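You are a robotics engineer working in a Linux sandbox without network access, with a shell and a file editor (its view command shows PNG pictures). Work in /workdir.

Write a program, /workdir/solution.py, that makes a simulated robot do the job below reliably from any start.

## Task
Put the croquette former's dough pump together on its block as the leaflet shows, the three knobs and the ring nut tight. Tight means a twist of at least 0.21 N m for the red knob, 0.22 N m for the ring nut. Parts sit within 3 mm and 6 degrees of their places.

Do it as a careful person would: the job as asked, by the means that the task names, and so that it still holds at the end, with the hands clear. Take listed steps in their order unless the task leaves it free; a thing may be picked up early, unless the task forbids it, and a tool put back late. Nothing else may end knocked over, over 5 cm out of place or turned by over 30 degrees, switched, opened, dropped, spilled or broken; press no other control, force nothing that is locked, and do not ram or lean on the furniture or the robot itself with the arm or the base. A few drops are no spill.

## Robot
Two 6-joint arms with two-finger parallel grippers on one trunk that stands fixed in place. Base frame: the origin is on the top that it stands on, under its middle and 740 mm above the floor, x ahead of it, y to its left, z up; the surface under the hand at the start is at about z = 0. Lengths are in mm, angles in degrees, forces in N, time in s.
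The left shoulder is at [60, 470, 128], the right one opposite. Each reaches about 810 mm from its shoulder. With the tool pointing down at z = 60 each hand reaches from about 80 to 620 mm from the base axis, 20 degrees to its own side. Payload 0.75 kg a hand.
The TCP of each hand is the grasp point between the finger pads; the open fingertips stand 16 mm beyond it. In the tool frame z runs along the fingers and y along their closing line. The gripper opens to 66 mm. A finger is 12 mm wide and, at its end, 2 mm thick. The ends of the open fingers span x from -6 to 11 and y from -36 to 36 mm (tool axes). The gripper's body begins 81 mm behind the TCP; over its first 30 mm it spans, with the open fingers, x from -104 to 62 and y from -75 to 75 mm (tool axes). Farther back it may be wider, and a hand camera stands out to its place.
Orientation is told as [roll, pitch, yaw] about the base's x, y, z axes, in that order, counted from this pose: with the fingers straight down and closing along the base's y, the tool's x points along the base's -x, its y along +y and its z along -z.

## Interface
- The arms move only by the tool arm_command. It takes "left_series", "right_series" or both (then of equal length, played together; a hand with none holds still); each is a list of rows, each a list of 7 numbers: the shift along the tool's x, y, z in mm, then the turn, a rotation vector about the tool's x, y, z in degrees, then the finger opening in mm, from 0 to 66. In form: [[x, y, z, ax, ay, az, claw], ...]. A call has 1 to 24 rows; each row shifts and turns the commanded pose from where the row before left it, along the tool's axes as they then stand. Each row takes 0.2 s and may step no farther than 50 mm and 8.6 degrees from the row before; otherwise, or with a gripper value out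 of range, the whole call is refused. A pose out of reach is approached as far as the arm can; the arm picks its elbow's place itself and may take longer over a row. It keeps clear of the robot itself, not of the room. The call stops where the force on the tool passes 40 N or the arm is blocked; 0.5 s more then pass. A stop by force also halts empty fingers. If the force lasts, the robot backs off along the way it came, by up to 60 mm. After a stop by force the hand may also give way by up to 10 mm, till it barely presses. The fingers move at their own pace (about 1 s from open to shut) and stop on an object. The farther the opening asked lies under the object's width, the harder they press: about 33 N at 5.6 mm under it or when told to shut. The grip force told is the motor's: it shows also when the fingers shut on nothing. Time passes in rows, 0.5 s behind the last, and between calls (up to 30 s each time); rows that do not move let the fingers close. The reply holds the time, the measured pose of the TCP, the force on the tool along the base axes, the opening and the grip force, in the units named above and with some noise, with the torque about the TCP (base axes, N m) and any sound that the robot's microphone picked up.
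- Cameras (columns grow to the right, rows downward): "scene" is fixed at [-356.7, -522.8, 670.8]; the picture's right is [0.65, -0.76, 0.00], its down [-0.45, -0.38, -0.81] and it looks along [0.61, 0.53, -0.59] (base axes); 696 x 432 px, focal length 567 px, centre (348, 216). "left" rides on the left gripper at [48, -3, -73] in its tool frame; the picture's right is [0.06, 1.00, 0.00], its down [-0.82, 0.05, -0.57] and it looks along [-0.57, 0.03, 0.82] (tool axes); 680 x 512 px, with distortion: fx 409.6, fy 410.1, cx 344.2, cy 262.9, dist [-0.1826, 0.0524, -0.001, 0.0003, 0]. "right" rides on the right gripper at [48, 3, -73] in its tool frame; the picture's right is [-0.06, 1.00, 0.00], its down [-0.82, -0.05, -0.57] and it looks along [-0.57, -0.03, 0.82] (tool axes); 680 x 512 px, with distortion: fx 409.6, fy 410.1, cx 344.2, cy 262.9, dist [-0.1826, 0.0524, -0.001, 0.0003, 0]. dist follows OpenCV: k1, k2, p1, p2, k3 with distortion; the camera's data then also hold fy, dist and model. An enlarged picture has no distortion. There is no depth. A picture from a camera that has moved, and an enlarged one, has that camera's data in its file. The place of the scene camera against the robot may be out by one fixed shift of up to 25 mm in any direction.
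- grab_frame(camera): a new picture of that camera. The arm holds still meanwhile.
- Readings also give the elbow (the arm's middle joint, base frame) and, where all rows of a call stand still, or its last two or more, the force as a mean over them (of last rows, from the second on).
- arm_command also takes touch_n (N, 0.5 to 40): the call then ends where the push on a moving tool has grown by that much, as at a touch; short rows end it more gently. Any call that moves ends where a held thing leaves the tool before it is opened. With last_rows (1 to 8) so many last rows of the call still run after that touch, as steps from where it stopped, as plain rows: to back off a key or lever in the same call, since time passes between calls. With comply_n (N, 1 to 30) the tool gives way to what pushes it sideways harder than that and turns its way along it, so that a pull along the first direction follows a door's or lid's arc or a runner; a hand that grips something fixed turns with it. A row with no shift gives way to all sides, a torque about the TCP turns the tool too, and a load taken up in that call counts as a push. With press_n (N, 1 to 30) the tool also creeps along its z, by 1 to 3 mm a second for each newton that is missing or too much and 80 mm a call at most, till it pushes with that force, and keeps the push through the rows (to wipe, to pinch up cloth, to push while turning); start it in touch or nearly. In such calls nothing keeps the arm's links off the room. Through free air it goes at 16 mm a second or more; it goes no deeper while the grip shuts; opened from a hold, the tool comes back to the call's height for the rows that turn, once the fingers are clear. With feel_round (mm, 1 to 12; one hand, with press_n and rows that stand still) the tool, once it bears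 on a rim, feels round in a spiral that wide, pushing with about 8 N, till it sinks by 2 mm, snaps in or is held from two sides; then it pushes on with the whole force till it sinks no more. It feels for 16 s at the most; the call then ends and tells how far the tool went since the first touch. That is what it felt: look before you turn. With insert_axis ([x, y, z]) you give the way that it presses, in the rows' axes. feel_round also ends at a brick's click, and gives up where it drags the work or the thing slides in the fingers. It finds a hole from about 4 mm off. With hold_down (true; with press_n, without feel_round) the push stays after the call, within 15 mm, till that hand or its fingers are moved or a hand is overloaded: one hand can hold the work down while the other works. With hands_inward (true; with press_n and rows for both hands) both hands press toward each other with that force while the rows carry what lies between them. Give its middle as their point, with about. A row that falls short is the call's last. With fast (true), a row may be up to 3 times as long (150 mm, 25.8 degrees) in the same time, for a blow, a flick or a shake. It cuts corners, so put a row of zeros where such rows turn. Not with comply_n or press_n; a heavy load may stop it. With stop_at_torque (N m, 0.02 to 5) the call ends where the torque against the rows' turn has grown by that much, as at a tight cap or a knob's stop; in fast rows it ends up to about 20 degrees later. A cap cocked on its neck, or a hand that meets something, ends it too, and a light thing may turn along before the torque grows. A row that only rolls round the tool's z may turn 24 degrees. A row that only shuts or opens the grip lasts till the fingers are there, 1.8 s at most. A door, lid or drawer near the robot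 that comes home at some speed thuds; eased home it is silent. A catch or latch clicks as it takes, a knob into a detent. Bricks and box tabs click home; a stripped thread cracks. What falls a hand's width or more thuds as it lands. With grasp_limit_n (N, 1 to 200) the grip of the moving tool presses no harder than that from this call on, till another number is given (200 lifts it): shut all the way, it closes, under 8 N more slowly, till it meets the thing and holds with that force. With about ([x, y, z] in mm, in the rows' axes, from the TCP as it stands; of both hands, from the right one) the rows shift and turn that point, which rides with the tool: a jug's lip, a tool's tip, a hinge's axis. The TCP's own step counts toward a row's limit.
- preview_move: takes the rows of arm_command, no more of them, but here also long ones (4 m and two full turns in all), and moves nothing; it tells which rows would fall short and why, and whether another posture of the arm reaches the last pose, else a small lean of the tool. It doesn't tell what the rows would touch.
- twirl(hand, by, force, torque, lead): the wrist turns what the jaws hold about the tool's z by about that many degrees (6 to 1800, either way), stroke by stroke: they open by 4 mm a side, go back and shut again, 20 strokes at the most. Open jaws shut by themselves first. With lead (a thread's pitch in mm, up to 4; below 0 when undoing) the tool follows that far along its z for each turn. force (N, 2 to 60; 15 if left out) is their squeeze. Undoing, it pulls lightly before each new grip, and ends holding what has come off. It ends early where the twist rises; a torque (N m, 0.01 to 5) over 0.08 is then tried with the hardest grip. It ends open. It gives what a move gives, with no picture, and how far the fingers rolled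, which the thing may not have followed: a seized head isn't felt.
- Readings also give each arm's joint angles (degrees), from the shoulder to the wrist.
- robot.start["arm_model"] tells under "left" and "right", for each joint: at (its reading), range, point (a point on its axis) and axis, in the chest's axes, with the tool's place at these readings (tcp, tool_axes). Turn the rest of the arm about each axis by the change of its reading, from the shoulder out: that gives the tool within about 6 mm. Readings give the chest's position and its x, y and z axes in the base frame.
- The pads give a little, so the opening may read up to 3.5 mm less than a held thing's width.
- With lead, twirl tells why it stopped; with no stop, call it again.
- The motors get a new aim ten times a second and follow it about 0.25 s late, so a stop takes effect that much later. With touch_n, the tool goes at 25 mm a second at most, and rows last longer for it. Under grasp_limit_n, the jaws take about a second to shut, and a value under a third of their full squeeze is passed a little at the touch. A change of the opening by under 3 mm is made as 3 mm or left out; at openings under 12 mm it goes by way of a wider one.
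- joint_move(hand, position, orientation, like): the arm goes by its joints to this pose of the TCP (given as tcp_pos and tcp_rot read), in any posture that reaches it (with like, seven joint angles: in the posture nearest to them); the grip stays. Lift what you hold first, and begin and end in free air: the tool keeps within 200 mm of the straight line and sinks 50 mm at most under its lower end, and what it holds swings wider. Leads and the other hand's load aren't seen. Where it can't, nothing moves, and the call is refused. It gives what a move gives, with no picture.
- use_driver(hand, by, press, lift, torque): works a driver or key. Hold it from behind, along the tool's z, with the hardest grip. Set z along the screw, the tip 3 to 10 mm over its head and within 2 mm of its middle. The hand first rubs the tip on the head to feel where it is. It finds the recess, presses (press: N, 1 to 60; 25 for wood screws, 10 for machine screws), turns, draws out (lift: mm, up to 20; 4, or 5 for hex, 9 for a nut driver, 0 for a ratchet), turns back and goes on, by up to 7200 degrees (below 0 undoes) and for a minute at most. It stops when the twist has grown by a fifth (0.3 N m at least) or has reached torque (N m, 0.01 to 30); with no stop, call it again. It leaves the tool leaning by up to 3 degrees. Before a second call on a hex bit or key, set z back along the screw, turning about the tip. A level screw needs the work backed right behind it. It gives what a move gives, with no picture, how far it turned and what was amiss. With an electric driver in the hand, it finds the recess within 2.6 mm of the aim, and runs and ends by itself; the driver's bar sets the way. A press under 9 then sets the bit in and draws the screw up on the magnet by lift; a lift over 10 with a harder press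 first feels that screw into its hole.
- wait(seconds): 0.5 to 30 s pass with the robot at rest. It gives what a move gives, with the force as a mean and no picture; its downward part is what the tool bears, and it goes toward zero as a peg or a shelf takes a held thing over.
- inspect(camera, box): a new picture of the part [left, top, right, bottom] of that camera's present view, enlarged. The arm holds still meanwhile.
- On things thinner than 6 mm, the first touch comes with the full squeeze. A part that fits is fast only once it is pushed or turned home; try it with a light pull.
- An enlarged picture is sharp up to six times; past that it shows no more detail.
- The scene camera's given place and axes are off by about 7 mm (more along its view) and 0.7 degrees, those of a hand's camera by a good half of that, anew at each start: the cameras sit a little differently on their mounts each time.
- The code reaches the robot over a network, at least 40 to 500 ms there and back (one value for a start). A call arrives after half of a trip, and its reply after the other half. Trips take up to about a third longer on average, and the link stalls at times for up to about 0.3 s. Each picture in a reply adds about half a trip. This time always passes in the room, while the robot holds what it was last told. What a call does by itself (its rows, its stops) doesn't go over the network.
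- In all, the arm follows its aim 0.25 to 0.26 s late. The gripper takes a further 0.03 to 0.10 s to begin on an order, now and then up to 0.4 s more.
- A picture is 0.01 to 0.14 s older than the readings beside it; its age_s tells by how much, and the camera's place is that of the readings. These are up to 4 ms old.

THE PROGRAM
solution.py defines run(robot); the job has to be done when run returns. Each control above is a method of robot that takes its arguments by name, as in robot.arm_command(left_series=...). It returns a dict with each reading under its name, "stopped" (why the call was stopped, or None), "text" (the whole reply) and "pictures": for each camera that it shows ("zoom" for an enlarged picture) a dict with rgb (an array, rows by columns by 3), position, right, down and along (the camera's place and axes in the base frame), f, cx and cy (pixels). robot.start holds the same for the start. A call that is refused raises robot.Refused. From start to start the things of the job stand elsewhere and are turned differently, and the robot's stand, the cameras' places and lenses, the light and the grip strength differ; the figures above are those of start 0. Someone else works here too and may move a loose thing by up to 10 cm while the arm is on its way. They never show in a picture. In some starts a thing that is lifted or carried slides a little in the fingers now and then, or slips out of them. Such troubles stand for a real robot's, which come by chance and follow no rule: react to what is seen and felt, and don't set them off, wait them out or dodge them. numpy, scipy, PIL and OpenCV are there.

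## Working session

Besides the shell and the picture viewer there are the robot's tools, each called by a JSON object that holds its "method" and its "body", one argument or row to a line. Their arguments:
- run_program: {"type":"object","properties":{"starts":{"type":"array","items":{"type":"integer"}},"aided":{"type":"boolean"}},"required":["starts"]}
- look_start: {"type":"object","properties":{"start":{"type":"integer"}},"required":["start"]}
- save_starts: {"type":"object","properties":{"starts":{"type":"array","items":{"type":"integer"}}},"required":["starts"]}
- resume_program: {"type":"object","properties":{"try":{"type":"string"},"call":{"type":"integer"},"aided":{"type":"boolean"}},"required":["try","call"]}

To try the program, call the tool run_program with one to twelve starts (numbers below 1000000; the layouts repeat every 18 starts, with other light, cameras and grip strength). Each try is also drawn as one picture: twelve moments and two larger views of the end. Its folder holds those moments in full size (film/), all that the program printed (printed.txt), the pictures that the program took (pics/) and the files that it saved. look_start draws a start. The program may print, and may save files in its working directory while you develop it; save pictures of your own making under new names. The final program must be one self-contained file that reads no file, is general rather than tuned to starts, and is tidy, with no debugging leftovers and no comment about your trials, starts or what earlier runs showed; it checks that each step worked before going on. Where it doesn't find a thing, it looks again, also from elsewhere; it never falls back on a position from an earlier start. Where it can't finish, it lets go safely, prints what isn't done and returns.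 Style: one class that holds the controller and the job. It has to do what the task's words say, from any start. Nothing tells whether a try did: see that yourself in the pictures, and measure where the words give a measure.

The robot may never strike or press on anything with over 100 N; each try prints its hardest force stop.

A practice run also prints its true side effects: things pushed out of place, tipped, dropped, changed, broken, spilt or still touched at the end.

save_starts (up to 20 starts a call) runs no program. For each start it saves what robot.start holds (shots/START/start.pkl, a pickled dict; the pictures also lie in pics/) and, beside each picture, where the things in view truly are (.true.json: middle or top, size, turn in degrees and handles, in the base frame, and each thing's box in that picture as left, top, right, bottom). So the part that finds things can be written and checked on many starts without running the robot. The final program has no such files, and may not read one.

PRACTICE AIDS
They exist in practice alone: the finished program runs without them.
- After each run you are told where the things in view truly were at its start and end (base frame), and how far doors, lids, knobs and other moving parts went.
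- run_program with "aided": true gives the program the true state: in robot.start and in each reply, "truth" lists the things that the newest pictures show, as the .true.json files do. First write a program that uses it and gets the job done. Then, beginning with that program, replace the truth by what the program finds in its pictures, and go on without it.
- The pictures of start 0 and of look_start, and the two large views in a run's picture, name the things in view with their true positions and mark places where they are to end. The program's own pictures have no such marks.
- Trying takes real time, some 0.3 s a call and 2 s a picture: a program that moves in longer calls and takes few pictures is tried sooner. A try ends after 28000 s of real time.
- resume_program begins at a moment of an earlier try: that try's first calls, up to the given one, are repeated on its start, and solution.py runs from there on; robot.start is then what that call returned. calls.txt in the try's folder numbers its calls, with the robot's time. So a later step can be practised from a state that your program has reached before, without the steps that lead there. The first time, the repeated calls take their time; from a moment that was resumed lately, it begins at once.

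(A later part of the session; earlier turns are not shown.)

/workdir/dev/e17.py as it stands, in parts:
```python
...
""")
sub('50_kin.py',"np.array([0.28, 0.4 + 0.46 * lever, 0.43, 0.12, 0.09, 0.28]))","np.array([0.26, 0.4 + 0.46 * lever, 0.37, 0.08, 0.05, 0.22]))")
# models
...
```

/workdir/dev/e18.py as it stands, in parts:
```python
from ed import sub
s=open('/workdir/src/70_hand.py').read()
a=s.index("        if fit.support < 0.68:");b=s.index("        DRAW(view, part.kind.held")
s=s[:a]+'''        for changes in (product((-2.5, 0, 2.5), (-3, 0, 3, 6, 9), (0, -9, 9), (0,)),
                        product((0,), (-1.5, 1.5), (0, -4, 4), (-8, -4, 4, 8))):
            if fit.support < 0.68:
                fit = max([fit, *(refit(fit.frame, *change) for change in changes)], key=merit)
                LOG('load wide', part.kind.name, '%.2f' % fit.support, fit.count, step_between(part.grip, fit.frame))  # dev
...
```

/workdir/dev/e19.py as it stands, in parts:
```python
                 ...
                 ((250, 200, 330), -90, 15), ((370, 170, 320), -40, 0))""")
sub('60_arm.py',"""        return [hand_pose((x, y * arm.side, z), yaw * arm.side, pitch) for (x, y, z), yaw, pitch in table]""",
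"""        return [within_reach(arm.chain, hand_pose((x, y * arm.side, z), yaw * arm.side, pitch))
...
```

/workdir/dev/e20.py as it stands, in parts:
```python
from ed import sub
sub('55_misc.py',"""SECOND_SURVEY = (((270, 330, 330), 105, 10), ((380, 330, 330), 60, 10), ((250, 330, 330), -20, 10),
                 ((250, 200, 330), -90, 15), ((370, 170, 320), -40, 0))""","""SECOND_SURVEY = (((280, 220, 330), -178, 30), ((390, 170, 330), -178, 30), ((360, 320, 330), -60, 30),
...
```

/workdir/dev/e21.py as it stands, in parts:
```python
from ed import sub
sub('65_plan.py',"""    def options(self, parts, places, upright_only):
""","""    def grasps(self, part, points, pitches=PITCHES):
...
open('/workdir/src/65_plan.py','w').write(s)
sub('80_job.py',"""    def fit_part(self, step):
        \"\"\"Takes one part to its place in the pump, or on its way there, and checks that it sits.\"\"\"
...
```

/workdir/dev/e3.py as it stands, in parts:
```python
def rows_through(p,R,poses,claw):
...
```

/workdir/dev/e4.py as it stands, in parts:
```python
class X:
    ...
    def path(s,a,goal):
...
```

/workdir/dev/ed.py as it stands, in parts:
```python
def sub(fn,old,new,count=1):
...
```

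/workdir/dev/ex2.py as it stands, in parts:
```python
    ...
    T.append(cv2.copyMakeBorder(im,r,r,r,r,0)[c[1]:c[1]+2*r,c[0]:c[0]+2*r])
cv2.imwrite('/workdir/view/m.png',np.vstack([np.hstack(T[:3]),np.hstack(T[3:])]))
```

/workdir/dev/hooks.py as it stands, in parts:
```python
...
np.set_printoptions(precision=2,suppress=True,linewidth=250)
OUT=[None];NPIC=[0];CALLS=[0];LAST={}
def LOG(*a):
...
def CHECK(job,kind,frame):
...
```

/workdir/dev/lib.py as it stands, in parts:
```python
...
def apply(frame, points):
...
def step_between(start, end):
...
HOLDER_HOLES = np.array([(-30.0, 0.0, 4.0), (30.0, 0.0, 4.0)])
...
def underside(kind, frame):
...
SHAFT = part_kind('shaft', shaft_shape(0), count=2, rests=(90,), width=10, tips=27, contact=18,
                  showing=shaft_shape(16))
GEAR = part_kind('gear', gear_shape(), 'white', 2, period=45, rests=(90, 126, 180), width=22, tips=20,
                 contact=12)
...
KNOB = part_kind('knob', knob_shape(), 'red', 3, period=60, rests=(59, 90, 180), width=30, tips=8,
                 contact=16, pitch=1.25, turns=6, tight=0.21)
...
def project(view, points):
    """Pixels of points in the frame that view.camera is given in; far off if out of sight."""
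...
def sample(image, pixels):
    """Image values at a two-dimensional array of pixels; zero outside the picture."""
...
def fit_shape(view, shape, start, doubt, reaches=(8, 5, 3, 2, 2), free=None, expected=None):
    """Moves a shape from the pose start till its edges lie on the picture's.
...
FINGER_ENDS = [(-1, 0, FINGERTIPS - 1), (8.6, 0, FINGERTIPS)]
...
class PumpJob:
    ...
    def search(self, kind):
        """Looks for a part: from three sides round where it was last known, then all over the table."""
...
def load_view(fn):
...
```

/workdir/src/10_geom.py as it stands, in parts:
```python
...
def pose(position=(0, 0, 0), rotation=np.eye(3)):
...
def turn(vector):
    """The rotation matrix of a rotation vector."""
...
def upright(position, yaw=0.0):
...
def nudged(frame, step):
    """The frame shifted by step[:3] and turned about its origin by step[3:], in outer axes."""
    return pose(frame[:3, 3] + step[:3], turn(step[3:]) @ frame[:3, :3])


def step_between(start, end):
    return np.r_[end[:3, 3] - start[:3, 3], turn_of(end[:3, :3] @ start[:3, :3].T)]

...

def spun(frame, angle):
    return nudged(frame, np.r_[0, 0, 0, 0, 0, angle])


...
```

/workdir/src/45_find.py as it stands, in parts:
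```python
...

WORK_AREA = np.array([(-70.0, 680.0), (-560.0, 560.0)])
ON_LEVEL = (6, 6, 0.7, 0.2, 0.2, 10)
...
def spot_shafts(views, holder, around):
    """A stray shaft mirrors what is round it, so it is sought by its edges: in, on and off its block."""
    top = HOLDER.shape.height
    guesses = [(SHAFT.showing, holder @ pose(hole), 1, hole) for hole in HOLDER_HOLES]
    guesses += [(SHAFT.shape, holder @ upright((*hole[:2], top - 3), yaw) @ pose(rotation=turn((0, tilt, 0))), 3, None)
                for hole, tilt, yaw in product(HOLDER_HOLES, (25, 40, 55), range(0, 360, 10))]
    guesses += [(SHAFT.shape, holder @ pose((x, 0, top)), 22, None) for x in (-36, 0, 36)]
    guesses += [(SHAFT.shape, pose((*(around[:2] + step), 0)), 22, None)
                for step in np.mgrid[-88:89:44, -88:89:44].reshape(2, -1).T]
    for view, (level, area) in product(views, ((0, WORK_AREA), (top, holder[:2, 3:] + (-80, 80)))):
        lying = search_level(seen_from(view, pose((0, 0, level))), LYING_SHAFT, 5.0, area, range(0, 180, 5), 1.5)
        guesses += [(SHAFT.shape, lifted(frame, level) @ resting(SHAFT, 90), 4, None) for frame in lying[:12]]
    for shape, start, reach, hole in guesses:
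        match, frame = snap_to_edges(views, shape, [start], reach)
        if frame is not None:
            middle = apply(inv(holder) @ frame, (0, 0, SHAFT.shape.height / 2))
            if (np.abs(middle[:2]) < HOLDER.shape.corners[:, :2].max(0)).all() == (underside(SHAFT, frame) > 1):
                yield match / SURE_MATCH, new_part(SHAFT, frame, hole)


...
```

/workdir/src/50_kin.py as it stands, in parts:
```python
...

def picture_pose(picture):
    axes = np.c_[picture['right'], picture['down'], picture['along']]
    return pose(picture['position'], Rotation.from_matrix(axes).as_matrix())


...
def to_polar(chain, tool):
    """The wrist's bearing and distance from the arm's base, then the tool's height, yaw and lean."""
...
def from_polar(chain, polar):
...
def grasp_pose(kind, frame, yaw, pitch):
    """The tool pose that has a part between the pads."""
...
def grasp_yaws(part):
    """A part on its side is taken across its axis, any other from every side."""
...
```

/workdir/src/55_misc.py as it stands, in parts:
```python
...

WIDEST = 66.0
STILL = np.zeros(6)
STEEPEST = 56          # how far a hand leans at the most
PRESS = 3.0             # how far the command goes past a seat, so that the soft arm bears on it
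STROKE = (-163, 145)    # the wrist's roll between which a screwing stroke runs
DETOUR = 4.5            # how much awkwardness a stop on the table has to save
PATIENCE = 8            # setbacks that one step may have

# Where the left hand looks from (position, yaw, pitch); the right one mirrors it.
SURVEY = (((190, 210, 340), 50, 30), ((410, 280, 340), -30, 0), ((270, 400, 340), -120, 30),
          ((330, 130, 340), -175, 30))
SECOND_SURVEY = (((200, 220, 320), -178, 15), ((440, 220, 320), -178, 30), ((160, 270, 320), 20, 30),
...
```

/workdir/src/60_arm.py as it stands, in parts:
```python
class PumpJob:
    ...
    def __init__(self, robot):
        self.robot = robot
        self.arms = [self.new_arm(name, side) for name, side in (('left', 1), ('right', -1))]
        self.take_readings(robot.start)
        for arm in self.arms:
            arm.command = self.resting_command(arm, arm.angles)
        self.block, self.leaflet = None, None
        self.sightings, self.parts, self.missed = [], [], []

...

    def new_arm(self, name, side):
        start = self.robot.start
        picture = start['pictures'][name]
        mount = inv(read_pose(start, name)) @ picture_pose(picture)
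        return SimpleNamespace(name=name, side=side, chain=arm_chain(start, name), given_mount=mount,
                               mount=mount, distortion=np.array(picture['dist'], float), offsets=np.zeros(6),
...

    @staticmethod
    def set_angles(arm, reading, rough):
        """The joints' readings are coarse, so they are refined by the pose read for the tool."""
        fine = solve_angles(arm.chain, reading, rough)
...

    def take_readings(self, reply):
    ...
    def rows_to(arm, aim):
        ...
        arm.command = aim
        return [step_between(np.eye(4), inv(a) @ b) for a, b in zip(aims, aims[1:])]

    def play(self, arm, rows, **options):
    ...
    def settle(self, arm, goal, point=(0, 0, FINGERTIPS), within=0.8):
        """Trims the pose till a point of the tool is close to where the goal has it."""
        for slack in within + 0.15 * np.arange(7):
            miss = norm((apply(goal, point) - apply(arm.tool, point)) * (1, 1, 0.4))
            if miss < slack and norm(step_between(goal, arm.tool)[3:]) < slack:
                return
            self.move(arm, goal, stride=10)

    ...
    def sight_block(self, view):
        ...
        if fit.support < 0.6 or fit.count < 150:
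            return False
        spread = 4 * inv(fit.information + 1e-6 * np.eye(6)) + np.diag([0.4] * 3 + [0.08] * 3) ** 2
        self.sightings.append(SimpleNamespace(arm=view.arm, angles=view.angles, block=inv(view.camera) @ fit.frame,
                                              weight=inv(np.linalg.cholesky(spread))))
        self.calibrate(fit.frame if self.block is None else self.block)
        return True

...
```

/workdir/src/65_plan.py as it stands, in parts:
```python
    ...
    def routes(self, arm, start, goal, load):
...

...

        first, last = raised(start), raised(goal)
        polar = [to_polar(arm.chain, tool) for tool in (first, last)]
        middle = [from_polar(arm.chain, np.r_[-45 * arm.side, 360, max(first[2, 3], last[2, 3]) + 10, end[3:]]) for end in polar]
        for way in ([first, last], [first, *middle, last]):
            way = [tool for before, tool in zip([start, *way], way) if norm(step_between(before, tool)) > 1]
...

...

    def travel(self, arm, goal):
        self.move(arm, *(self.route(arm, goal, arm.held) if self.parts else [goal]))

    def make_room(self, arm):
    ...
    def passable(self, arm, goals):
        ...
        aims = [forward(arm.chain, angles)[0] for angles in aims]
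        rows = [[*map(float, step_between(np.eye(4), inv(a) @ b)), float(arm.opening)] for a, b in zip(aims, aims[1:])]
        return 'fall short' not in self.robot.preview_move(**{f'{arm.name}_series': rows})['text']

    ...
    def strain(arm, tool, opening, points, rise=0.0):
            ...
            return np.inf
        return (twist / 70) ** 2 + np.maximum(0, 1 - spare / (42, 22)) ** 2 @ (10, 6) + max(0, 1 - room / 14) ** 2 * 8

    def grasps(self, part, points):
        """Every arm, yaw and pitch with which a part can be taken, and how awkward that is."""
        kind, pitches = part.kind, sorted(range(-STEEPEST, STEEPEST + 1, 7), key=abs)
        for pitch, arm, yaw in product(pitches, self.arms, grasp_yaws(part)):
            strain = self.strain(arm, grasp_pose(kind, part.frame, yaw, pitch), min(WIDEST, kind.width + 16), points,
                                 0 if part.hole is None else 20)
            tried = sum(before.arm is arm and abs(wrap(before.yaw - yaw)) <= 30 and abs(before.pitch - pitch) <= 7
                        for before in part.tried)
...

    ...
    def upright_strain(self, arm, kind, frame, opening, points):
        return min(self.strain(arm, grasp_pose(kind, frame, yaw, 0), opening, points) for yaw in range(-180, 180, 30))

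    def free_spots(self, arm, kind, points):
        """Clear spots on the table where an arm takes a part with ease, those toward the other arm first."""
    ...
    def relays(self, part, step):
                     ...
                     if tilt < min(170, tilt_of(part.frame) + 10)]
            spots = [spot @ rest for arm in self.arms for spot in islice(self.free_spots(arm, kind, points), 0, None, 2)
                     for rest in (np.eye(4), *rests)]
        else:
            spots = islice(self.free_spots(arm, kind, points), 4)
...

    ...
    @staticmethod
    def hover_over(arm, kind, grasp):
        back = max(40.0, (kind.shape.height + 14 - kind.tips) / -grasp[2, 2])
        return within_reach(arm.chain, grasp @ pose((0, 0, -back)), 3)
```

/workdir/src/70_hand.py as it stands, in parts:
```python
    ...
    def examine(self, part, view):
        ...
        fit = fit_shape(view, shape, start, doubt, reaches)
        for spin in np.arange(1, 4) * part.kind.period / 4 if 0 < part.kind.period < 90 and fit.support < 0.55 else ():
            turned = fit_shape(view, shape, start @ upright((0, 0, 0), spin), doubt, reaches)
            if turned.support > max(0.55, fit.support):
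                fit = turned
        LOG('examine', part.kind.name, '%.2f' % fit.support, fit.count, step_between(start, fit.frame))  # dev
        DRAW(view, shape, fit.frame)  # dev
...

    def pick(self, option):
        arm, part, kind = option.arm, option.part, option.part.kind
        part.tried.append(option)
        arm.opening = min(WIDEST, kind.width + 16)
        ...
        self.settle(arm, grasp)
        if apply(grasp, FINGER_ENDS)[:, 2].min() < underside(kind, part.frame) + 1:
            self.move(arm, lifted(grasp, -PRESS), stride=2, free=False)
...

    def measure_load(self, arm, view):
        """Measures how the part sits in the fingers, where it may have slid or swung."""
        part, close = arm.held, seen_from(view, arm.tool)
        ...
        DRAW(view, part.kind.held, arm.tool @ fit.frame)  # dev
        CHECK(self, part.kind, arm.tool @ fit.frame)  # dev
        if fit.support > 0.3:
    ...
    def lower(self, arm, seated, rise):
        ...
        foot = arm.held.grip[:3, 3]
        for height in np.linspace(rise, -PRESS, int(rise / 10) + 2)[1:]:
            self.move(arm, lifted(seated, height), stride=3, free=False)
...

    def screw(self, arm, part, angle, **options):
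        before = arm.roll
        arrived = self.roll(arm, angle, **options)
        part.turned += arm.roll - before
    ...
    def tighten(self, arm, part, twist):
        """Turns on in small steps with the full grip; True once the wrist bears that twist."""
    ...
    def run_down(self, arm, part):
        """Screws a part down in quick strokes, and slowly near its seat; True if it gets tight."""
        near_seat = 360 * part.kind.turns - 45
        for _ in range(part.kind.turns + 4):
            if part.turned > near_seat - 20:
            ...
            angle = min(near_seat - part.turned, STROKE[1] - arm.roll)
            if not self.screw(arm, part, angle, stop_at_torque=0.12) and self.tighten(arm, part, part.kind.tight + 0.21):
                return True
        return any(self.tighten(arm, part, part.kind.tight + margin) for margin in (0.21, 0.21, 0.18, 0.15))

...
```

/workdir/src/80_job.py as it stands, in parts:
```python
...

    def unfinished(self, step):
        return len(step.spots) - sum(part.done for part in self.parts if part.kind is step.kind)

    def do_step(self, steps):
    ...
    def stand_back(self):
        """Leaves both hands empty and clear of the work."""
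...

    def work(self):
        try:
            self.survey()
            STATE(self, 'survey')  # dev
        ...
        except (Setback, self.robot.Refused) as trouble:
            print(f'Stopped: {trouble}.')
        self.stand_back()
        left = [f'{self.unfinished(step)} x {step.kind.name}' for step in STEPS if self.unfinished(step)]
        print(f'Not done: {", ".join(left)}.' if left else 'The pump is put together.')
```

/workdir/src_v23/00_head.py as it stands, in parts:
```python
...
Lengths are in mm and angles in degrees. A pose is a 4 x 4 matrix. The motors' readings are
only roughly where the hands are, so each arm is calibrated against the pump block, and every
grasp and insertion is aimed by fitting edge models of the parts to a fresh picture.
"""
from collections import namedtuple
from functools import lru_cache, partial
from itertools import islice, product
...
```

View /workdir/runs/025_start56/film.png

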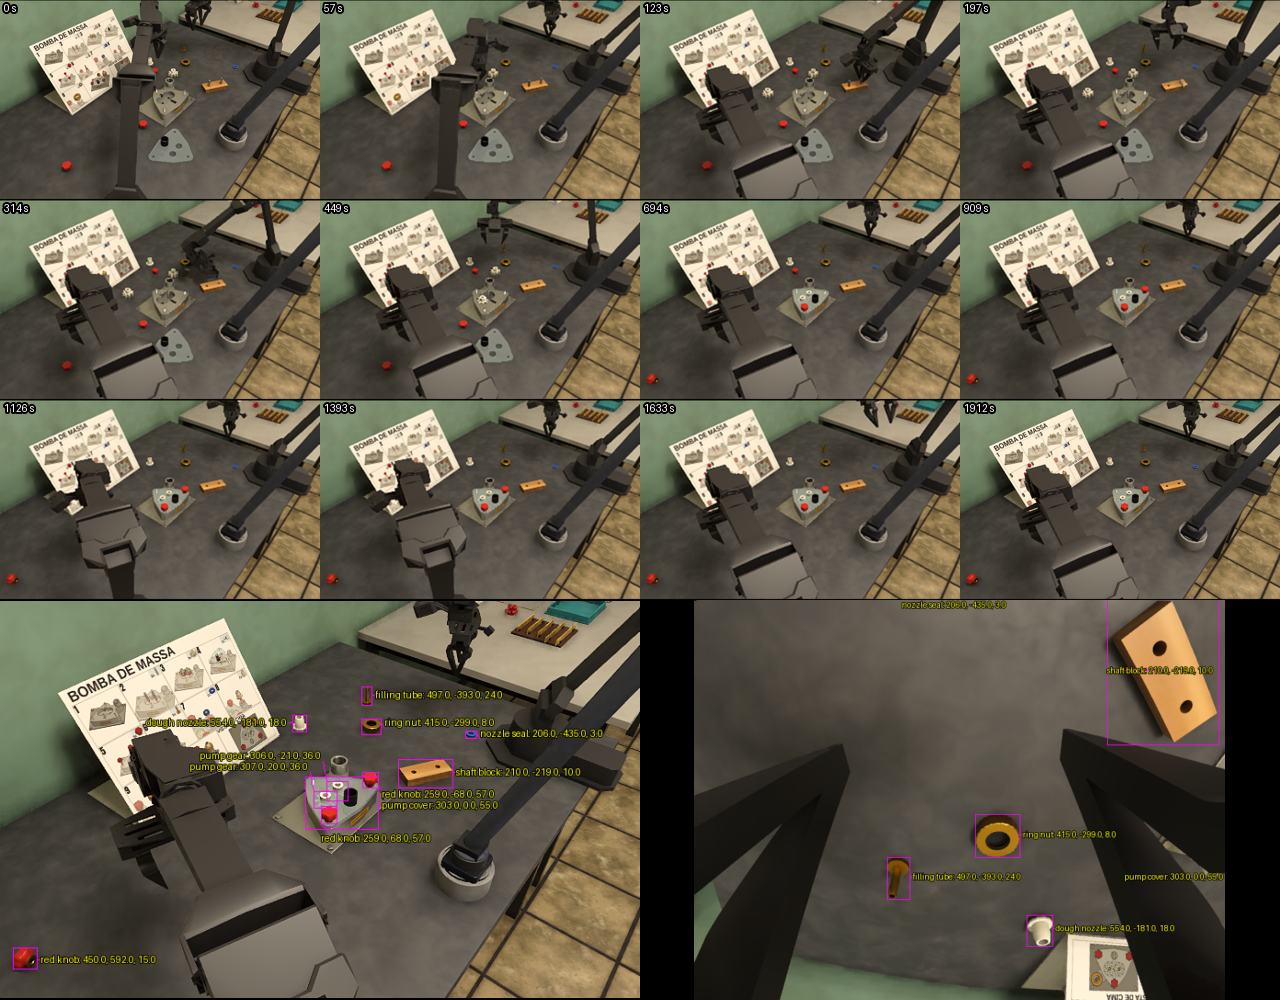

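```bash
cd /workdir/dev && cat > top1.py <<'EOF'
from ds import *
T=[]
for run,ns in (('025_start56',range(95,135)),('025_start54',range(1,25))):
    xs,ys=np.arange(900,-250,-2.),np.arange(1000,-1000,-2.);G=np.dstack([*np.meshgrid(xs,ys,indexing='ij'),np.zeros((len(xs),len(ys)))])
    acc=[]
    for n in ns:
        f=f'/workdir/runs/{run}/v{n:03d}.pkl'
        if not os.path.exists(f): continue
        v=load_view(f)
        if v.tool[2,3]<140: continue
        px=project(v,G);loc=(G-v.camera[:3,3])@v.camera[:3,:3];ok=(sample(v.free,px)>.99)&(norm(loc[...,:2],axis=2)<1.2*loc[...,2])
        acc.append(np.where(ok[...,None],sample(v.rgb,px),np.nan).astype(np.float32))
    M=np.nan_to_num(np.nanmedian(acc,0));M=(255*(M/255)**.6).astype(np.uint8)[...,::-1].copy()
    for y in range(-1000,1001,200): cv2.putText(M,str(y),(int((1000-y)/2),12),0,.4,(0,255,255));cv2.line(M,(int((1000-y)/2),0),(int((1000-y)/2),600),(0,160,160))
    for x in range(-200,901,200): cv2.putText(M,str(x),(0,int((900-x)/2)),0,.4,(0,255,255));cv2.line(M,(0,int((900-x)/2)),(1000,int((900-x)/2)),(0,160,160))
    T.append(M)
cv2.imwrite('/workdir/view/m.png',np.vstack(T))
EOF
python3 top1.py 2>&1 | grep -v Warn | tail -3
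```

```text
  M=np.nan_to_num(np.nanmedian(acc,0));M=(255*(M/255)**.6).astype(np.uint8)[...,::-1].copy()
```

View /workdir/view/m.png

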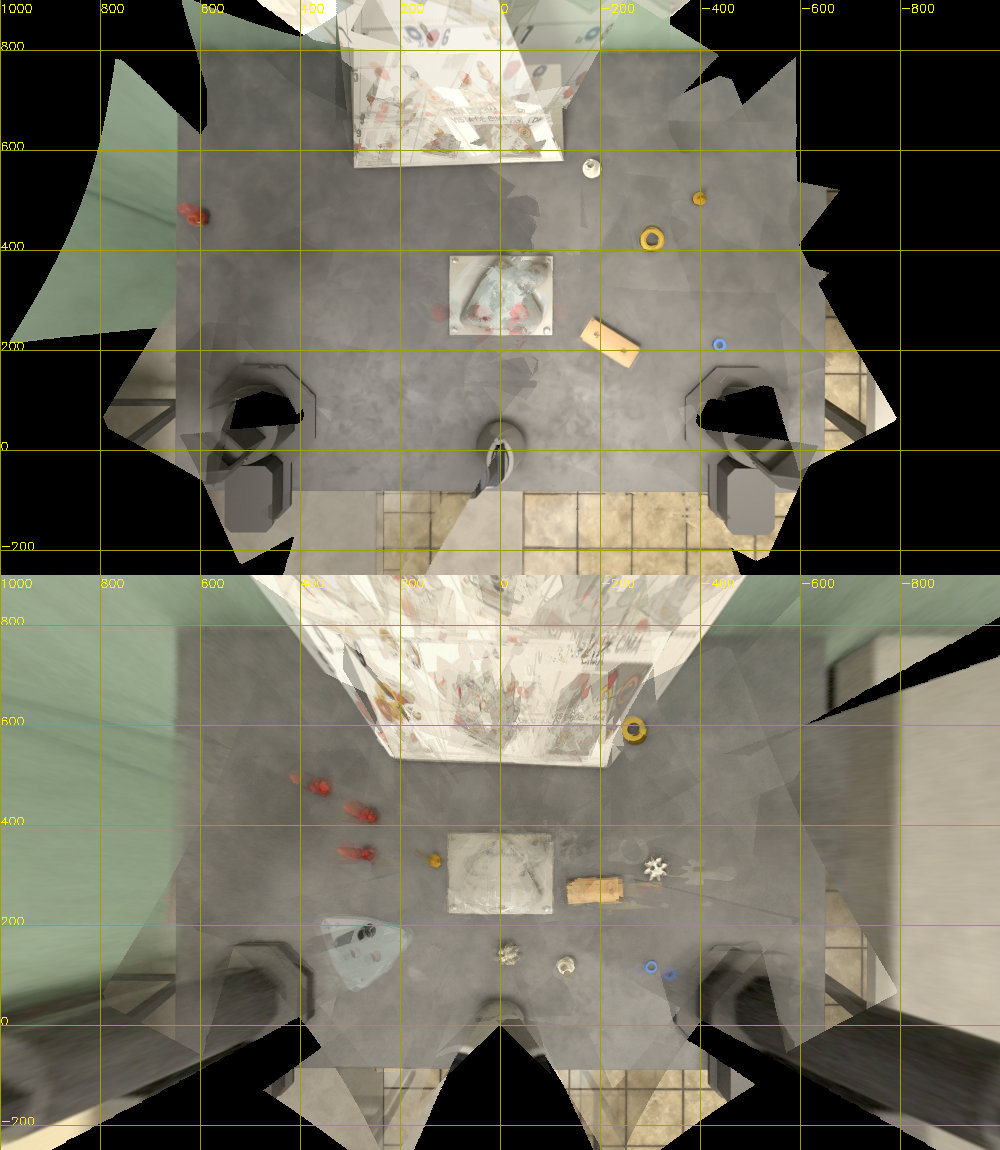

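```bash
cd /workdir && grep -B4 "SETBACK.*not where" runs/025_*/out.txt | grep -E "examine|truth" | cut -c6-190; grep -B5 "SETBACK.*held up" runs/025_start59/out.txt | cut -c1-300; python3 - <<'EOF'
import re,glob,collections,numpy as np
D=collections.defaultdict(list)
for f in glob.glob('runs/025_*/out.txt'):
    for l in open(f):
        m=re.search(r'\] (examine|in pump|load|load wide) (\D+?) (\d\.\d\d)',l)
        if m: D[m[1],m[2]].append(float(m[3]))
for k in sorted(D,key=str): print(k,len(D[k]),np.percentile(D[k],[0,10,50]).round(2))
EOF
grep -h "RUN DOWN" runs/025_*/out.txt | awk '{printf "%s %s %.0f %s; ", $5,$(NF-2),$(NF-1),$NF}'
```

```text
025_start55/out.txt-[86 206s] examine shaft 0.26 60 [-0.65 -0.13  0.24 -0.03 -0.05 -2.79]
025_start55/out.txt-[86 206s]   truth shaft in block [ -30.03 -222.85   25.  ] [19.0, 31.0] yaw -67.0 tilt 90 est-true [ 6.35 74.77 14.26] est tilt 25.5
025_start55/out.txt-[396 823s] examine knob 0.35 107 [-1.6  -1.08 -0.56 -0.03  0.05  8.05]
025_start55/out.txt-[396 823s]   truth knob in block [ 45.62 110.23  15.  ] [-1.0, 30.0] yaw -55.0 tilt 168 est-true [-1.03 -0.35 -4.06] est tilt 179.9
025_start55/out.txt-[410 861s] examine knob 0.43 145 [-0.01 -2.01 -0.33  0.13 -0.04  0.47]
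025_start55/out.txt-[410 861s]   truth knob in block [ 45.62 110.23  15.  ] [-1.0, 30.0] yaw -55.0 tilt 168 est-true [ 1.77  0.31 -3.83] est tilt 179.9
025_start55/out.txt-[449 950s] examine knob 0.32 96 [-1.27  0.42  0.32 -0.04  0.02  4.73]
025_start55/out.txt-[449 950s]   truth knob in block [-63.6  319.11  16.  ] [0.0, 31.0] yaw 145.0 tilt 90 est-true [-3.07 -3.   -1.29] est tilt 90.0
025_start56/out.txt-[86 205s] examine shaft 0.45 102 [-0.23 -0.51  0.28 -0.11 -0.18 -2.47]
025_start56/out.txt-[86 205s]   truth shaft in block [-127.29 -244.79   25.  ] [19.0, 31.0] yaw -122.0 tilt 90 est-true [0.11 0.08 0.2 ] est tilt 90.2
025_start58/out.txt-[88 228s] examine shaft 0.44 100 [ 0.04 -1.87  0.01  0.26  0.48  1.17]
025_start58/out.txt-[88 228s]   truth shaft in block [ -56.33 -244.94   25.  ] [18.0, 32.0] yaw -50.0 tilt 90 est-true [ 3.88 -7.83 18.94] est tilt 0.6
025_start58/out.txt-[240 586s] examine cover 0.12 41 [-1.04 -0.34 -0.03 -0.04 -0.01 -1.48]
025_start58/out.txt-[240 586s]   truth cover in block [ 38.4  224.92  17.  ] [0.0, 34.0] yaw 10.0 tilt 0 est-true [-63.55  -9.34  -0.06] est tilt 0.0
025_start58/out.txt-[465 1119s] examine knob 0.39 86 [-1.11  0.67  0.45 -0.02  0.06  3.53]
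025_start58/out.txt-[465 1119s]   truth knob in block [ 68.63 373.87  15.  ] [-6.0, 36.0] yaw -56.0 tilt 90 est-true [ 8.92  4.79 -0.99] est tilt 58.9
025_start61/out.txt-[160 373s] examine gear 0.42 247 [ 0.85  1.55  0.13  0.01 -0.06 -0.84]
025_start61/out.txt-[160 373s]   truth gear in block [ 183.75 -241.49   23.  ] [-9.0, 55.0] yaw -147.0 tilt 90 est-true [ 3.66 -5.36  0.06] est tilt 90.0
025_start61/out.txt-[241 553s] examine knob 0.14 37 [-0.72 -0.63 -0.01  0.    0.    6.26]
025_start61/out.txt-[241 553s]   truth knob in block [ 84.58 196.7   12.  ] [0.0, 23.0] yaw 48.0 tilt 0 est-true [  9.82 -18.23  -0.51] est tilt 0.0
025_start61/out.txt-[581 1321s] examine seal 0.20 56 [-0.17  1.18  0.    0.01 -0.02  1.19]
025_start61/out.txt-[581 1321s]   truth seal in block [ 125.   -107.38    3.  ] [0.0, 5.0] yaw 25.0 tilt 180 est-true [-76.12  -4.73  -0.5 ] est tilt 0.0
[431 885s] examine knob 0.52 178 [-2.3  -3.17 -0.55  0.07  0.04  2.38]
[431 885s]   truth knob in block [87.44 69.95 14.  ] [-1.0, 29.0] yaw 25.0 tilt 171 est-true [-1.47 -3.34 -3.05] est tilt 179.9
[432 888s] move left [396.59  79.2   21.47] err [ 3.1   2.63  2.58 -0.24  0.03  0.26] F [-0.2  2.8  3.4] w 46.6
[433 889s] move left [397.69  78.26  21.26] err [ 4.79  3.88  4.34 -0.25 -0.04  0.64] F [-1.5  3.8  6. ] w 46.6
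[434 891s] move left [398.69  76.92  21.45] err [ 5.78  2.54  4.53 -0.45 -0.33  0.81] F [-1.1  7.3  8.1] w 46.6
[434 891s] SETBACK the left arm was held up on its way
('examine', 'cover') 8 [0.12 0.67 0.98]
('examine', 'filling tube') 10 [0.47 0.63 0.76]
('examine', 'gear') 20 [0.42 0.77 0.8 ]
('examine', 'knob') 45 [0.14 0.45 0.67]
('examine', 'nozzle') 8 [0.56 0.64 0.88]
('examine', 'ring nut') 7 [0.59 0.59 0.74]
('examine', 'seal') 9 [0.2  0.66 0.85]
('examine', 'shaft block') 12 [0.93 0.97 0.99]
('examine', 'shaft') 27 [0.26 0.46 0.75]
('in pump', 'cover') 6 [0.79 0.81 0.85]
('in pump', 'filling tube') 5 [0.58 0.62 0.7 ]
('in pump', 'gear') 12 [0.5  0.73 0.78]
('in pump', 'knob') 34 [0.71 0.76 0.79]
('in pump', 'nozzle') 5 [0.71 0.72 0.82]
('in pump', 'ring nut') 10 [0.62 0.64 0.74]
('in pump', 'shaft') 12 [0.76 0.76 0.79]
('load', 'cover') 8 [0.81 0.87 0.94]
('load', 'filling tube') 8 [0.49 0.66 0.77]
('load', 'gear') 16 [0.43 0.61 0.72]
('load', 'knob') 35 [0.37 0.63 0.78]
('load', 'nozzle') 7 [0.59 0.63 0.78]
('load', 'ring nut') 5 [0.58 0.6  0.65]
('load', 'seal') 6 [0.29 0.49 0.78]
('load', 'shaft') 30 [0.42 0.61 0.78]
('load', 'wide filling tube') 2 [0.62 0.63 0.68]
('load', 'wide gear') 5 [0.47 0.47 0.55]
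('load', 'wide knob') 11 [0.48 0.48 0.51]
('load', 'wide nozzle') 3 [0.65 0.65 0.66]
('load', 'wide ring nut') 8 [0.59 0.6  0.66]
('load', 'wide seal') 1 [0.96 0.96 0.96]
('load', 'wide shaft') 9 [0.61 0.61 0.75]
knob True 2179 0.46; knob True 2180 0.43; knob True 2180 0.45; ring True 1103 0.5; knob True 2197 0.55; knob True 2314 0.46; knob True 2181 0.44; ring True 1097 0.54; knob True 2181 0.43; knob True 2190 0.43; knob True 2180 0.48; knob True 2193 0.46; knob True 2193 0.47; ring True 1097 0.5; knob True 2191 0.52; knob True 2184 0.53; knob True 2181 0.43; ring True 1090 0.45; knob True 2177 0.46; knob True 2177 0.46; knob True 2207 0.52; ring True 1093 0.47; 
```

```bash
cd /workdir/dev && cat > _e.py <<'EOF'
from ed import sub
sub('45_find.py','WORK_AREA = np.array([(-70.0, 680.0), (-560.0, 560.0)])','WORK_AREA = np.array([(-70.0, 680.0), (-635.0, 635.0)])')
sub('60_arm.py','''        """Trims the pose till a point of the tool is close to where the goal has it."""
        for slack in within + 0.15 * np.arange(7):
            miss = norm((apply(goal, point) - apply(arm.tool, point)) * (1, 1, 0.4))
            if miss < slack and norm(step_between(goal, arm.tool)[3:]) < slack:
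                return
''','''        """Trims the pose till a point of the tool is close to where the goal has it, or comes to bear."""
        for slack in within + 0.15 * np.arange(7):
            miss = (apply(goal, point) - apply(arm.tool, point)) * (1, 1, 0.4)
            if max(norm(miss), norm(step_between(goal, arm.tool)[3:])) < slack:
                return
            if arm.force[2] > BEARING and miss[2] < 0:
                return
''')
sub('55_misc.py','''STROKE = ''','''BEARING = 6.0           # the upward force from which on a hand counts as resting on something
STROKE = ''')
sub('70_hand.py','''        if apply(grasp, FINGER_ENDS)[:, 2].min() < underside(kind, part.frame) + 1:''','''        if apply(grasp, FINGER_ENDS)[:, 2].min() < underside(kind, part.frame) + 1 and arm.force[2] < BEARING:''')
sub('70_hand.py','''        for height in np.linspace(rise, -PRESS, int(rise / 10) + 2)[1:]:''','''        for height in (*np.linspace(rise, 1, int(rise / 10) + 2)[1:], -PRESS):''')
sub('70_hand.py','''                return False
        return True
''','''                return False
            if to_go < 4 and arm.force[2] > BEARING:
                break
        return True
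''')
EOF
python3 _e.py; rm _e.py; cd ..; grep -h -E "\] move .* F \[" runs/025_*/out.txt runs/020_*/out.txt | python3 -c "
import sys,re
L=sys.stdin.readlines()
for l in L:
    F=re.search(r'F \[(.*?)\]',l)[1].split()
    if float(F[2])>5: print(l[:150].rstrip())" | head -50
```

```text
[102 250s] move right [ 299.76 -163.04   36.15] err [ 0.63  1.1   2.58  0.31 -0.16 -0.13] F [-0.1 -0.9  6.6] w 25.7
[103 251s] move right [ 299.66 -163.04   36.14] err [ 0.52  1.09  2.57  0.28 -0.07 -0.13] F [-0.7 -1.4  6.5] w 25.7
[104 252s] move right [ 299.56 -163.04   36.04] err [ 0.42  1.09  2.46  0.28 -0.07 -0.13] F [1.1 0.2 7.7] w 25.7
[426 898s] move left [359.12 170.32  21.58] err [ 2.93  2.7   3.71 -0.5  -0.06  0.32] F [-0.8  3.8  7.7] w 45.4
[427 900s] move left [359.12 170.22  21.58] err [ 2.93  2.59  3.71 -0.5  -0.06  0.42] F [-1.1  4.8  8. ] w 45.1
[428 902s] move left [359.31 170.13  21.57] err [ 3.12  2.51  3.7  -0.43 -0.13  0.32] F [-0.3  7.1  9.9] w 44.8
[429 903s] move left [359.28 170.05  21.55] err [ 3.09  2.42  3.68 -0.19 -0.19  0.17] F [-2.1  6.7 11. ] w 44.8
[430 905s] move left [359.38 169.95  21.55] err [ 3.19  2.33  3.68 -0.19 -0.19  0.17] F [-1.9  7.6 11.1] w 44.8
[431 907s] move left [359.4  170.04  21.36] err [ 3.21  2.42  3.49 -0.48 -0.3   0.07] F [-4.   8.6 14.1] w 44.6
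[115 298s] move right [ 180.9  -345.02   16.79] err [ 0.64  1.21  1.58  0.33 -0.22  0.03] F [-2.6 -2.3  8. ] w 25.9
[116 299s] move right [ 180.9  -345.02   16.79] err [ 0.64  1.22  1.58  0.33 -0.22  0.13] F [-3.9 -0.5 12.7] w 26.2
[117 301s] move right [ 181.03 -345.04   16.78] err [ 0.77  1.19  1.58  0.37 -0.09  0.01] F [-3.1 -2.9 13.3] w 26.2
[118 302s] move right [ 180.86 -345.1    16.75] err [ 0.6   1.14  1.54  0.02 -0.27  0.01] F [-2.6 -1.5 12.1] w 25.9
[119 304s] move right [ 180.99 -345.01   16.65] err [ 0.73  1.22  1.44  0.06 -0.14  0.2 ] F [-2.8 -3.2 21.1] w 26.2
[120 305s] move right [ 180.99 -345.01   16.65] err [ 0.73  1.22  1.44  0.06 -0.14  0.1 ] F [-4.4 -1.9 18.3] w 26.2
[138 345s] move right [ 201.75 -321.39   14.03] err [ 2.77 -0.99  2.23 -0.02 -0.3  -0.18] F [ 2.6 -3.8 11.4] w 27.0
[139 347s] move right [ 201.74 -321.41   14.01] err [ 2.76 -1.    2.22  0.26 -0.27 -0.08] F [ 2.3 -5.3 14.7] w 27.0
[140 348s] move right [ 201.84 -321.51   14.02] err [ 2.86 -1.11  2.23  0.04 -0.22 -0.38] F [ 4.  -6.4 13. ] w 27.3
[141 350s] move right [ 201.84 -321.53   14.01] err [ 2.86 -1.12  2.22  0.15 -0.18 -0.45] F [ 4.5 -7.6 18.8] w 27.0
[142 351s] move right [ 201.84 -321.53   14.01] err [ 2.86 -1.12  2.22  0.15 -0.18 -0.45] F [ 5.5 -8.6 21.5] w 27.3
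[143 353s] move right [ 201.85 -321.53   14.03] err [ 2.87 -1.13  2.23  0.15 -0.3  -0.51] F [ 4.2 -8.1 22.5] w 27.3
[144 354s] move right [ 201.85 -321.53   14.02] err [ 2.87 -1.12  2.23  0.15 -0.3  -0.41] F [ 5.1 -9.4 21.6] w 27.3
[433 889s] move left [397.69  78.26  21.26] err [ 4.79  3.88  4.34 -0.25 -0.04  0.64] F [-1.5  3.8  6. ] w 46.6
[434 891s] move left [398.69  76.92  21.45] err [ 5.78  2.54  4.53 -0.45 -0.33  0.81] F [-1.1  7.3  8.1] w 46.6
[444 904s] move left [393.41  72.88  21.16] err [ 0.86 -0.81  3.98 -0.41  0.14  0.28] F [-1.4  3.2  7.1] w 46.6
[445 906s] move left [393.31  72.89  21.05] err [ 0.76 -0.79  3.87 -0.31  0.11  0.18] F [-2.5  4.9  9.1] w 46.6
[446 907s] move left [393.31  72.87  21.08] err [ 0.75 -0.81  3.89 -0.53  0.11  0.16] F [-2.9  3.9  8.5] w 46.6
[447 908s] move left [393.41  72.88  20.96] err [ 0.86 -0.8   3.78 -0.37  0.26  0.33] F [-4.3  4.8  9.5] w 46.6
[448 910s] move left [393.31  72.8   21.05] err [ 0.76 -0.89  3.87 -0.29  0.17  0.21] F [-3.2  4.3  9.5] w 46.6
[140 327s] move right [ 146.59 -238.6    38.58] err [ 0.59  3.07  4.99  0.83 -0.18 -0.1 ] F [-1.3 -2.5 14.4] w 37.8
[141 329s] move right [ 146.89 -238.29   38.4 ] err [ 0.89  3.38  4.8   0.92 -0.23  0.2 ] F [-1.6 -3.4 17.8] w 37.8
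[540 1236s] move right [ 227.64 -367.96   17.34] err [ 1.99 -0.62  0.96  0.04 -0.29 -0.31] F [ 2.5 -2.8  6. ] w 25.6
[541 1237s] move right [ 227.64 -367.97   17.34] err [ 1.99 -0.63  0.96  0.08 -0.34 -0.29] F [ 3.5 -3.7  7.2] w 25.6
[542 1239s] move right [ 227.6  -368.07   17.32] err [ 1.95 -0.73  0.94  0.18 -0.16 -0.51] F [ 3.1 -3.   6.1] w 25.3
```

```bash
cd /workdir && cp -r src src_v25 && cat > dev/final.sh <<'EOF'
#!/bin/bash
cd /workdir; cat src/[0-9]*.py | grep -v '# dev$' > ${1:-solution.py}; python3 -m py_compile ${1:-solution.py}
EOF
bash dev/final.sh /tmp/final.py; wc /tmp/final.py; awk 'length>116{print NR": "length}' /tmp/final.py | tr '\n' ' '; python3 - <<'EOF'
import ast,re,builtins
s=open('/tmp/final.py').read();t=ast.parse(s)
names=[n.name for n in ast.walk(t) if isinstance(n,(ast.FunctionDef,ast.ClassDef))]+[x.id for n in t.body if isinstance(n,ast.Assign) for y in n.targets for x in ast.walk(y) if isinstance(x,ast.Name)]+[a.asname or a.name for n in t.body if isinstance(n,(ast.Import,ast.ImportFrom)) for a in n.names]
print('\nunused',[n for n in names if len(re.findall(r'\b'+n+r'\b',s))<2])
print('nodoc',[n.name for n in ast.walk(t) if isinstance(n,ast.FunctionDef) and not ast.get_docstring(n) and n.end_lineno-n.lineno>5])
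for f in ast.walk(t):
    if isinstance(f,ast.FunctionDef):
        st={x.id for x in ast.walk(f) if isinstance(x,ast.Name) and isinstance(x.ctx,ast.Store)}|{a.arg for a in f.args.args};ld={x.id for x in ast.walk(f) if isinstance(x,ast.Name) and isinstance(x.ctx,ast.Load)}
        u=st-ld-{'_'}
        if u: print(f.name,u)
EOF
```

```text
 1739 10458 87413 /tmp/final.py
630: 119 1237: 129 1281: 119 1294: 118 1300: 117 1350: 118 1367: 120 1418: 119 1617: 121 
unused ['__init__']
nodoc ['block_shape', 'gear_shape', 'layer', '__init__', 'new_arm', 'pick', 'work', 'misfit', 'room']
measure_load {'self'}
```

```bash
cd /workdir/dev && cat > _e.py <<'EOF'
from ed import sub
sub('00_head.py','''only roughly where the hands are, so each arm is calibrated against the pump block, and every
grasp and insertion is aimed by fitting edge models of the parts to a fresh picture.
''','''only roughly where the hands are, so each arm is calibrated against the pump block, and every
grasp and insertion is aimed by fitting edge models of the parts to a fresh picture. Each part is
looked at once it is in the pump. One that has been moved or has slipped is sought again and,
if it has fallen over, stood up.
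''')
sub('10_geom.py','''frame[:3, :3])



def spun''','''frame[:3, :3])


def spun''')
sub('10_geom.py','''def spun(frame, angle):
''','''def spun(frame, angle):
    """The frame turned about the vertical through its origin."""
''')
sub('45_find.py','''    guesses += [(SHAFT.shape, holder @ upright((*hole[:2], top - 3), yaw) @ pose(rotation=turn((0, tilt, 0))), 3, None)
                for hole, tilt, yaw in product(HOLDER_HOLES, (25, 40, 55), range(0, 360, 10))]
''','''    for hole, tilt, yaw in product(HOLDER_HOLES, (25, 40, 55), range(0, 360, 10)):
        leaning = pose((*hole[:2], top - 3), turn((0, 0, yaw)) @ turn((0, tilt, 0)))
        guesses.append((SHAFT.shape, holder @ leaning, 3, None))
''')
sub('65_plan.py','''        polar = [to_polar(arm.chain, tool) for tool in (first, last)]
        middle = [from_polar(arm.chain, np.r_[-45 * arm.side, 360, max(first[2, 3], last[2, 3]) + 10, end[3:]]) for end in polar]
''','''        open_space = -45 * arm.side, 360, max(first[2, 3], last[2, 3]) + 10
        middle = [from_polar(arm.chain, np.r_[open_space, to_polar(arm.chain, end)[3:]]) for end in (first, last)]
''')
sub('65_plan.py','''        rows = [[*map(float, step_between(np.eye(4), inv(a) @ b)), float(arm.opening)] for a, b in zip(aims, aims[1:])]
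''','''        rows = [[*map(float, row), float(arm.opening)] for row in rows_through(aims)]
''')
sub('60_arm.py','''        return [step_between(np.eye(4), inv(a) @ b) for a, b in zip(aims, aims[1:])]
''','''        return rows_through(aims)
''')
sub('50_kin.py','''def picture_pose(picture):''','''def rows_through(tools):
    """The shifts and turns, in the tool's own axes, that lead from each pose to the next."""
    return [step_between(np.eye(4), inv(before) @ after) for before, after in zip(tools, tools[1:])]


def picture_pose(picture):''')
sub('65_plan.py','''        return (twist / 70) ** 2 + np.maximum(0, 1 - spare / (42, 22)) ** 2 @ (10, 6) + max(0, 1 - room / 14) ** 2 * 8
''','''        shortfall = np.maximum(0, 1 - np.r_[spare, room] / (42, 22, 14))
        return (twist / 70) ** 2 + shortfall ** 2 @ (10, 6, 8)
''')
sub('65_plan.py','''        kind, pitches = part.kind, sorted(range(-STEEPEST, STEEPEST + 1, 7), key=abs)
        for pitch, arm, yaw in product(pitches, self.arms, grasp_yaws(part)):
            strain = self.strain(arm, grasp_pose(kind, part.frame, yaw, pitch), min(WIDEST, kind.width + 16), points,
                                 0 if part.hole is None else 20)
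''','''        kind, pitches = part.kind, sorted(range(-STEEPEST, STEEPEST + 1, 7), key=abs)
        opening, rise = min(WIDEST, kind.width + 16), 0 if part.hole is None else 20
        for pitch, arm, yaw in product(pitches, self.arms, grasp_yaws(part)):
            strain = self.strain(arm, grasp_pose(kind, part.frame, yaw, pitch), opening, points, rise)
''')
sub('65_plan.py','''        return min(self.strain(arm, grasp_pose(kind, frame, yaw, 0), opening, points) for yaw in range(-180, 180, 30))
''','''        """The strain of the easiest way to hold a part at a pose with the fingers straight down."""
        tools = (grasp_pose(kind, frame, yaw, 0) for yaw in range(-180, 180, 30))
        return min(self.strain(arm, tool, opening, points) for tool in tools)
''')
sub('65_plan.py','''            spots = [spot @ rest for arm in self.arms for spot in islice(self.free_spots(arm, kind, points), 0, None, 2)
                     for rest in (np.eye(4), *rests)]
''','''            spots = [spot for arm in self.arms for spot in self.free_spots(arm, kind, points)]
            spots = [spot @ rest for spot in spots[::2] for rest in (np.eye(4), *rests)]
''')
sub('65_plan.py','''    def hover_over(arm, kind, grasp):
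''','''    def hover_over(arm, kind, grasp):
        """The pose behind a grasp from which the camera has a close view of the part."""
''')
sub('65_plan.py','''    def travel(self, arm, goal):
''','''    def travel(self, arm, goal):
        """Moves the hand and its load to a goal, over whatever is known to stand on the table."""
''')
sub('70_hand.py','''        for spin in np.arange(1, 4) * part.kind.period / 4 if 0 < part.kind.period < 90 and fit.support < 0.55 else ():
            turned = fit_shape(view, shape, start @ upright((0, 0, 0), spin), doubt, reaches)
            if turned.support > max(0.55, fit.support):
                fit = turned
''','''        if fit.support < 0.55 and part.kind in (GEAR, KNOB):
            for spin in np.arange(1, 4) * part.kind.period / 4:
                turned = fit_shape(view, shape, start @ upright((0, 0, 0), spin), doubt, reaches)
                if turned.support > max(0.55, fit.support):
                    fit = turned
'''.replace('part.kind in (GEAR, KNOB)','(part.kind is GEAR or part.kind is KNOB)'))
sub('70_hand.py','''    def pick(self, option):
''','''    def pick(self, option):
        """Measures a part from close by, grips it, checks the fingers' opening and lifts it."""
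''')
sub('70_hand.py','''    def measure_load(self, arm, view):
        """Measures how the part sits in the fingers, where it may have slid or swung."""''','''    @staticmethod
    def measure_load(arm, view):
        """Measures how the part sits in the fingers, where it may have slid or swung; True if it is sure."""''')
sub('70_hand.py','''        CHECK(self, part.kind, arm.tool @ fit.frame)  # dev''','''        CHECK(JOB[0], part.kind, arm.tool @ fit.frame)  # dev''')
sub('55_misc.py','''        self.robot = robot
''','''        self.robot = robot
        JOB[0] = self  # dev
''')
sub('70_hand.py','''        near_seat = 360 * part.kind.turns - 45
''','''        near_seat, tight = 360 * part.kind.turns - 45, part.kind.tight
''')
sub('70_hand.py','''self.tighten(arm, part, part.kind.tight + 0.21):''','''self.tighten(arm, part, tight + MARGINS[0]):''')
sub('70_hand.py','''        return any(self.tighten(arm, part, part.kind.tight + margin) for margin in (0.21, 0.21, 0.18, 0.15))''','''        return any(self.tighten(arm, part, tight + margin) for margin in MARGINS)''')
sub('70_hand.py','''    def screw(self, arm, part, angle, **options):
''','''    def screw(self, arm, part, angle, **options):
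        """Rolls the gripped part on and counts how far it went; False if the stroke was cut short."""
''')
sub('80_job.py','''    def work(self):
        try:''','''    def work(self):
        """Does the whole job as far as it can be done, and says what is left."""
        try:''')
sub('80_job.py','''            print(f'Stopped: {trouble}.')
        self.stand_back()
''','''            print(f'Stopped: {trouble}.')
        finally:
            self.stand_back()
''')
sub('80_job.py','''    def unfinished(self, step):
''','''    def unfinished(self, step):
        """How many parts of a step are not yet in place and tight."""
''')
sub('60_arm.py','''    def new_arm(self, name, side):
''','''    def new_arm(self, name, side):
        """What is known of an arm: its model, its calibration, and the state of its hand."""
''')
s=open('../src/55_misc.py').read();a=s.index('WIDEST = ');b=s.index('# Where the left hand')
s=s[:a]+'''WIDEST = 66.0
STILL = np.zeros(6)
STEEPEST = 56                       # how far a hand leans at the most
PRESS = 3.0                         # how far the command goes past a seat, so that the soft arm bears on it
BEARING = 6.0                       # the upward force from which on a hand counts as resting on something
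STROKE = (-163, 145)                # the wrist's roll between which a screwing stroke runs
MARGINS = (0.21, 0.21, 0.18, 0.15)  # twist beyond tight that covers the wrist's friction, stroke by stroke
DETOUR = 4.5                        # how much awkwardness a stop on the table has to save
PATIENCE = 8                        # setbacks that one step may have

'''+s[b:];open('../src/55_misc.py','w').write(s)
EOF
python3 _e.py; rm _e.py; sed -i 's/^OUT=\[None\];/JOB=[None];OUT=[None];/' hooks.py; cd ..; cat > dev/final.sh <<'EOF'
#!/bin/bash
cd /workdir; cat src/[0-9]*.py | grep -v '# dev$' | python3 -c "
import sys,re
s=sys.stdin.read()
sys.stdout.write(re.sub(r'\n+(# -{20,})',r'\n\n\n\1',s))" > ${1:-solution.py}; python3 -m py_compile ${1:-solution.py}
EOF
bash dev/final.sh /tmp/final.py; awk 'length>116{print NR": "$0}' /tmp/final.py; sed -n '/^# -.* the robot at work/,/def take_readings/p' /tmp/final.py; sed -n '/def lower/,/def put(/p' /tmp/final.py
```

```text
1638:             if not self.screw(arm, part, angle, stop_at_torque=0.12) and self.tighten(arm, part, part.kind.tight + 0.21):
# ---------------------------------------------------------------- the robot at work

WIDEST = 66.0
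STILL = np.zeros(6)
STEEPEST = 56          # how far a hand leans at the most
PRESS = 3.0             # how far the command goes past a seat, so that the soft arm bears on it
BEARING = 6.0           # the upward force from which on a hand counts as resting on something
STROKE = (-163, 145)    # the wrist's roll between which a screwing stroke runs
DETOUR = 4.5            # how much awkwardness a stop on the table has to save
PATIENCE = 8            # setbacks that one step may have

# Where the left hand looks from (position, yaw, pitch); the right one mirrors it.
SURVEY = (((190, 210, 340), 50, 30), ((410, 280, 340), -30, 0), ((270, 400, 340), -120, 30),
          ((330, 130, 340), -175, 30))
SECOND_SURVEY = (((200, 220, 320), -178, 15), ((440, 220, 320), -178, 30), ((160, 270, 320), 20, 30),
                 ((480, 270, 320), 120, 30))


class Setback(Exception):
    """A step did not work; it may be tried again."""


def new_place(frame, rise, keyed=False, step=None, index=None, hole=None):
    """Where a part is let go, coming down from rise above; keyed if its turn matters there."""
    return SimpleNamespace(frame=frame, rise=rise, keyed=keyed, step=step, index=index, hole=hole, arm=None)


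class PumpJob:
    """The controller of both arms and the job that they do."""

    def __init__(self, robot):
        self.robot = robot
        self.arms = [self.new_arm(name, side) for name, side in (('left', 1), ('right', -1))]
        self.take_readings(robot.start)
        for arm in self.arms:
            arm.command = self.resting_command(arm, arm.angles)
        self.block, self.leaflet = None, None
        self.sightings, self.parts, self.missed = [], [], []

    # ------------------------------------------------------------ readings and moves

    def new_arm(self, name, side):
        start = self.robot.start
        picture = start['pictures'][name]
        mount = inv(read_pose(start, name)) @ picture_pose(picture)
        return SimpleNamespace(name=name, side=side, chain=arm_chain(start, name), given_mount=mount,
                               mount=mount, distortion=np.array(picture['dist'], float), offsets=np.zeros(6),
                               friction=np.ones(6), opening=WIDEST, held=None, parked=False)

    @staticmethod
    def set_angles(arm, reading, rough):
        """The joints' readings are coarse, so they are refined by the pose read for the tool."""
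        fine = solve_angles(arm.chain, reading, rough)
        arm.angles = rough if fine is None or np.abs(fine - rough).max() > 2 else fine
        arm.tool = forward(arm.chain, arm.angles + arm.offsets)[0]
        arm.roll = arm.chain.clockwise * arm.angles[5]

    def take_readings(self, reply):
    def lower(self, arm, seated, rise):
        """Lowers the held part in stages, so as not to lean on it if it catches; True if it goes home."""
        foot = arm.held.grip[:3, 3]
        for height in (*np.linspace(rise, 1, int(rise / 10) + 2)[1:], -PRESS):
            self.move(arm, lifted(seated, height), stride=3, free=False)
            to_go = apply(arm.tool, foot)[2] - apply(seated, foot)[2]
            if to_go > max(6, height + 5) and arm.force[2] > 3:
                return False
            if to_go < 4 and arm.force[2] > BEARING:
                break
        return True

    def put(self, arm, place, yaw):Traceback (most recent call last):
  File "/workdir/dev/_e.py", line 94, in <module>
    sub('55_misc.py','''        self.robot = robot
    ~~~^^^^^^^^^^^^^^^^^^^^^^^^^^^^^^^^^^^^^^^^^^^
    ''','''        self.robot = robot
    ^^^^^^^^^^^^^^^^^^^^^^^^^^^^^^^^^
            JOB[0] = self  # dev
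            ^^^^^^^^^^^^^^^^^^^^
    ''')
    ^^^^
  File "/workdir/dev/ed.py", line 2, in sub
    fn='/workdir/src/'+fn;s=open(fn).read();assert old in s,(fn,old[:60]);open(fn,'w').write(s.replace(old,new,count))
                                                   ^^^^^^^^
AssertionError: ('/workdir/src/55_misc.py', '        self.robot = robot\n')
```

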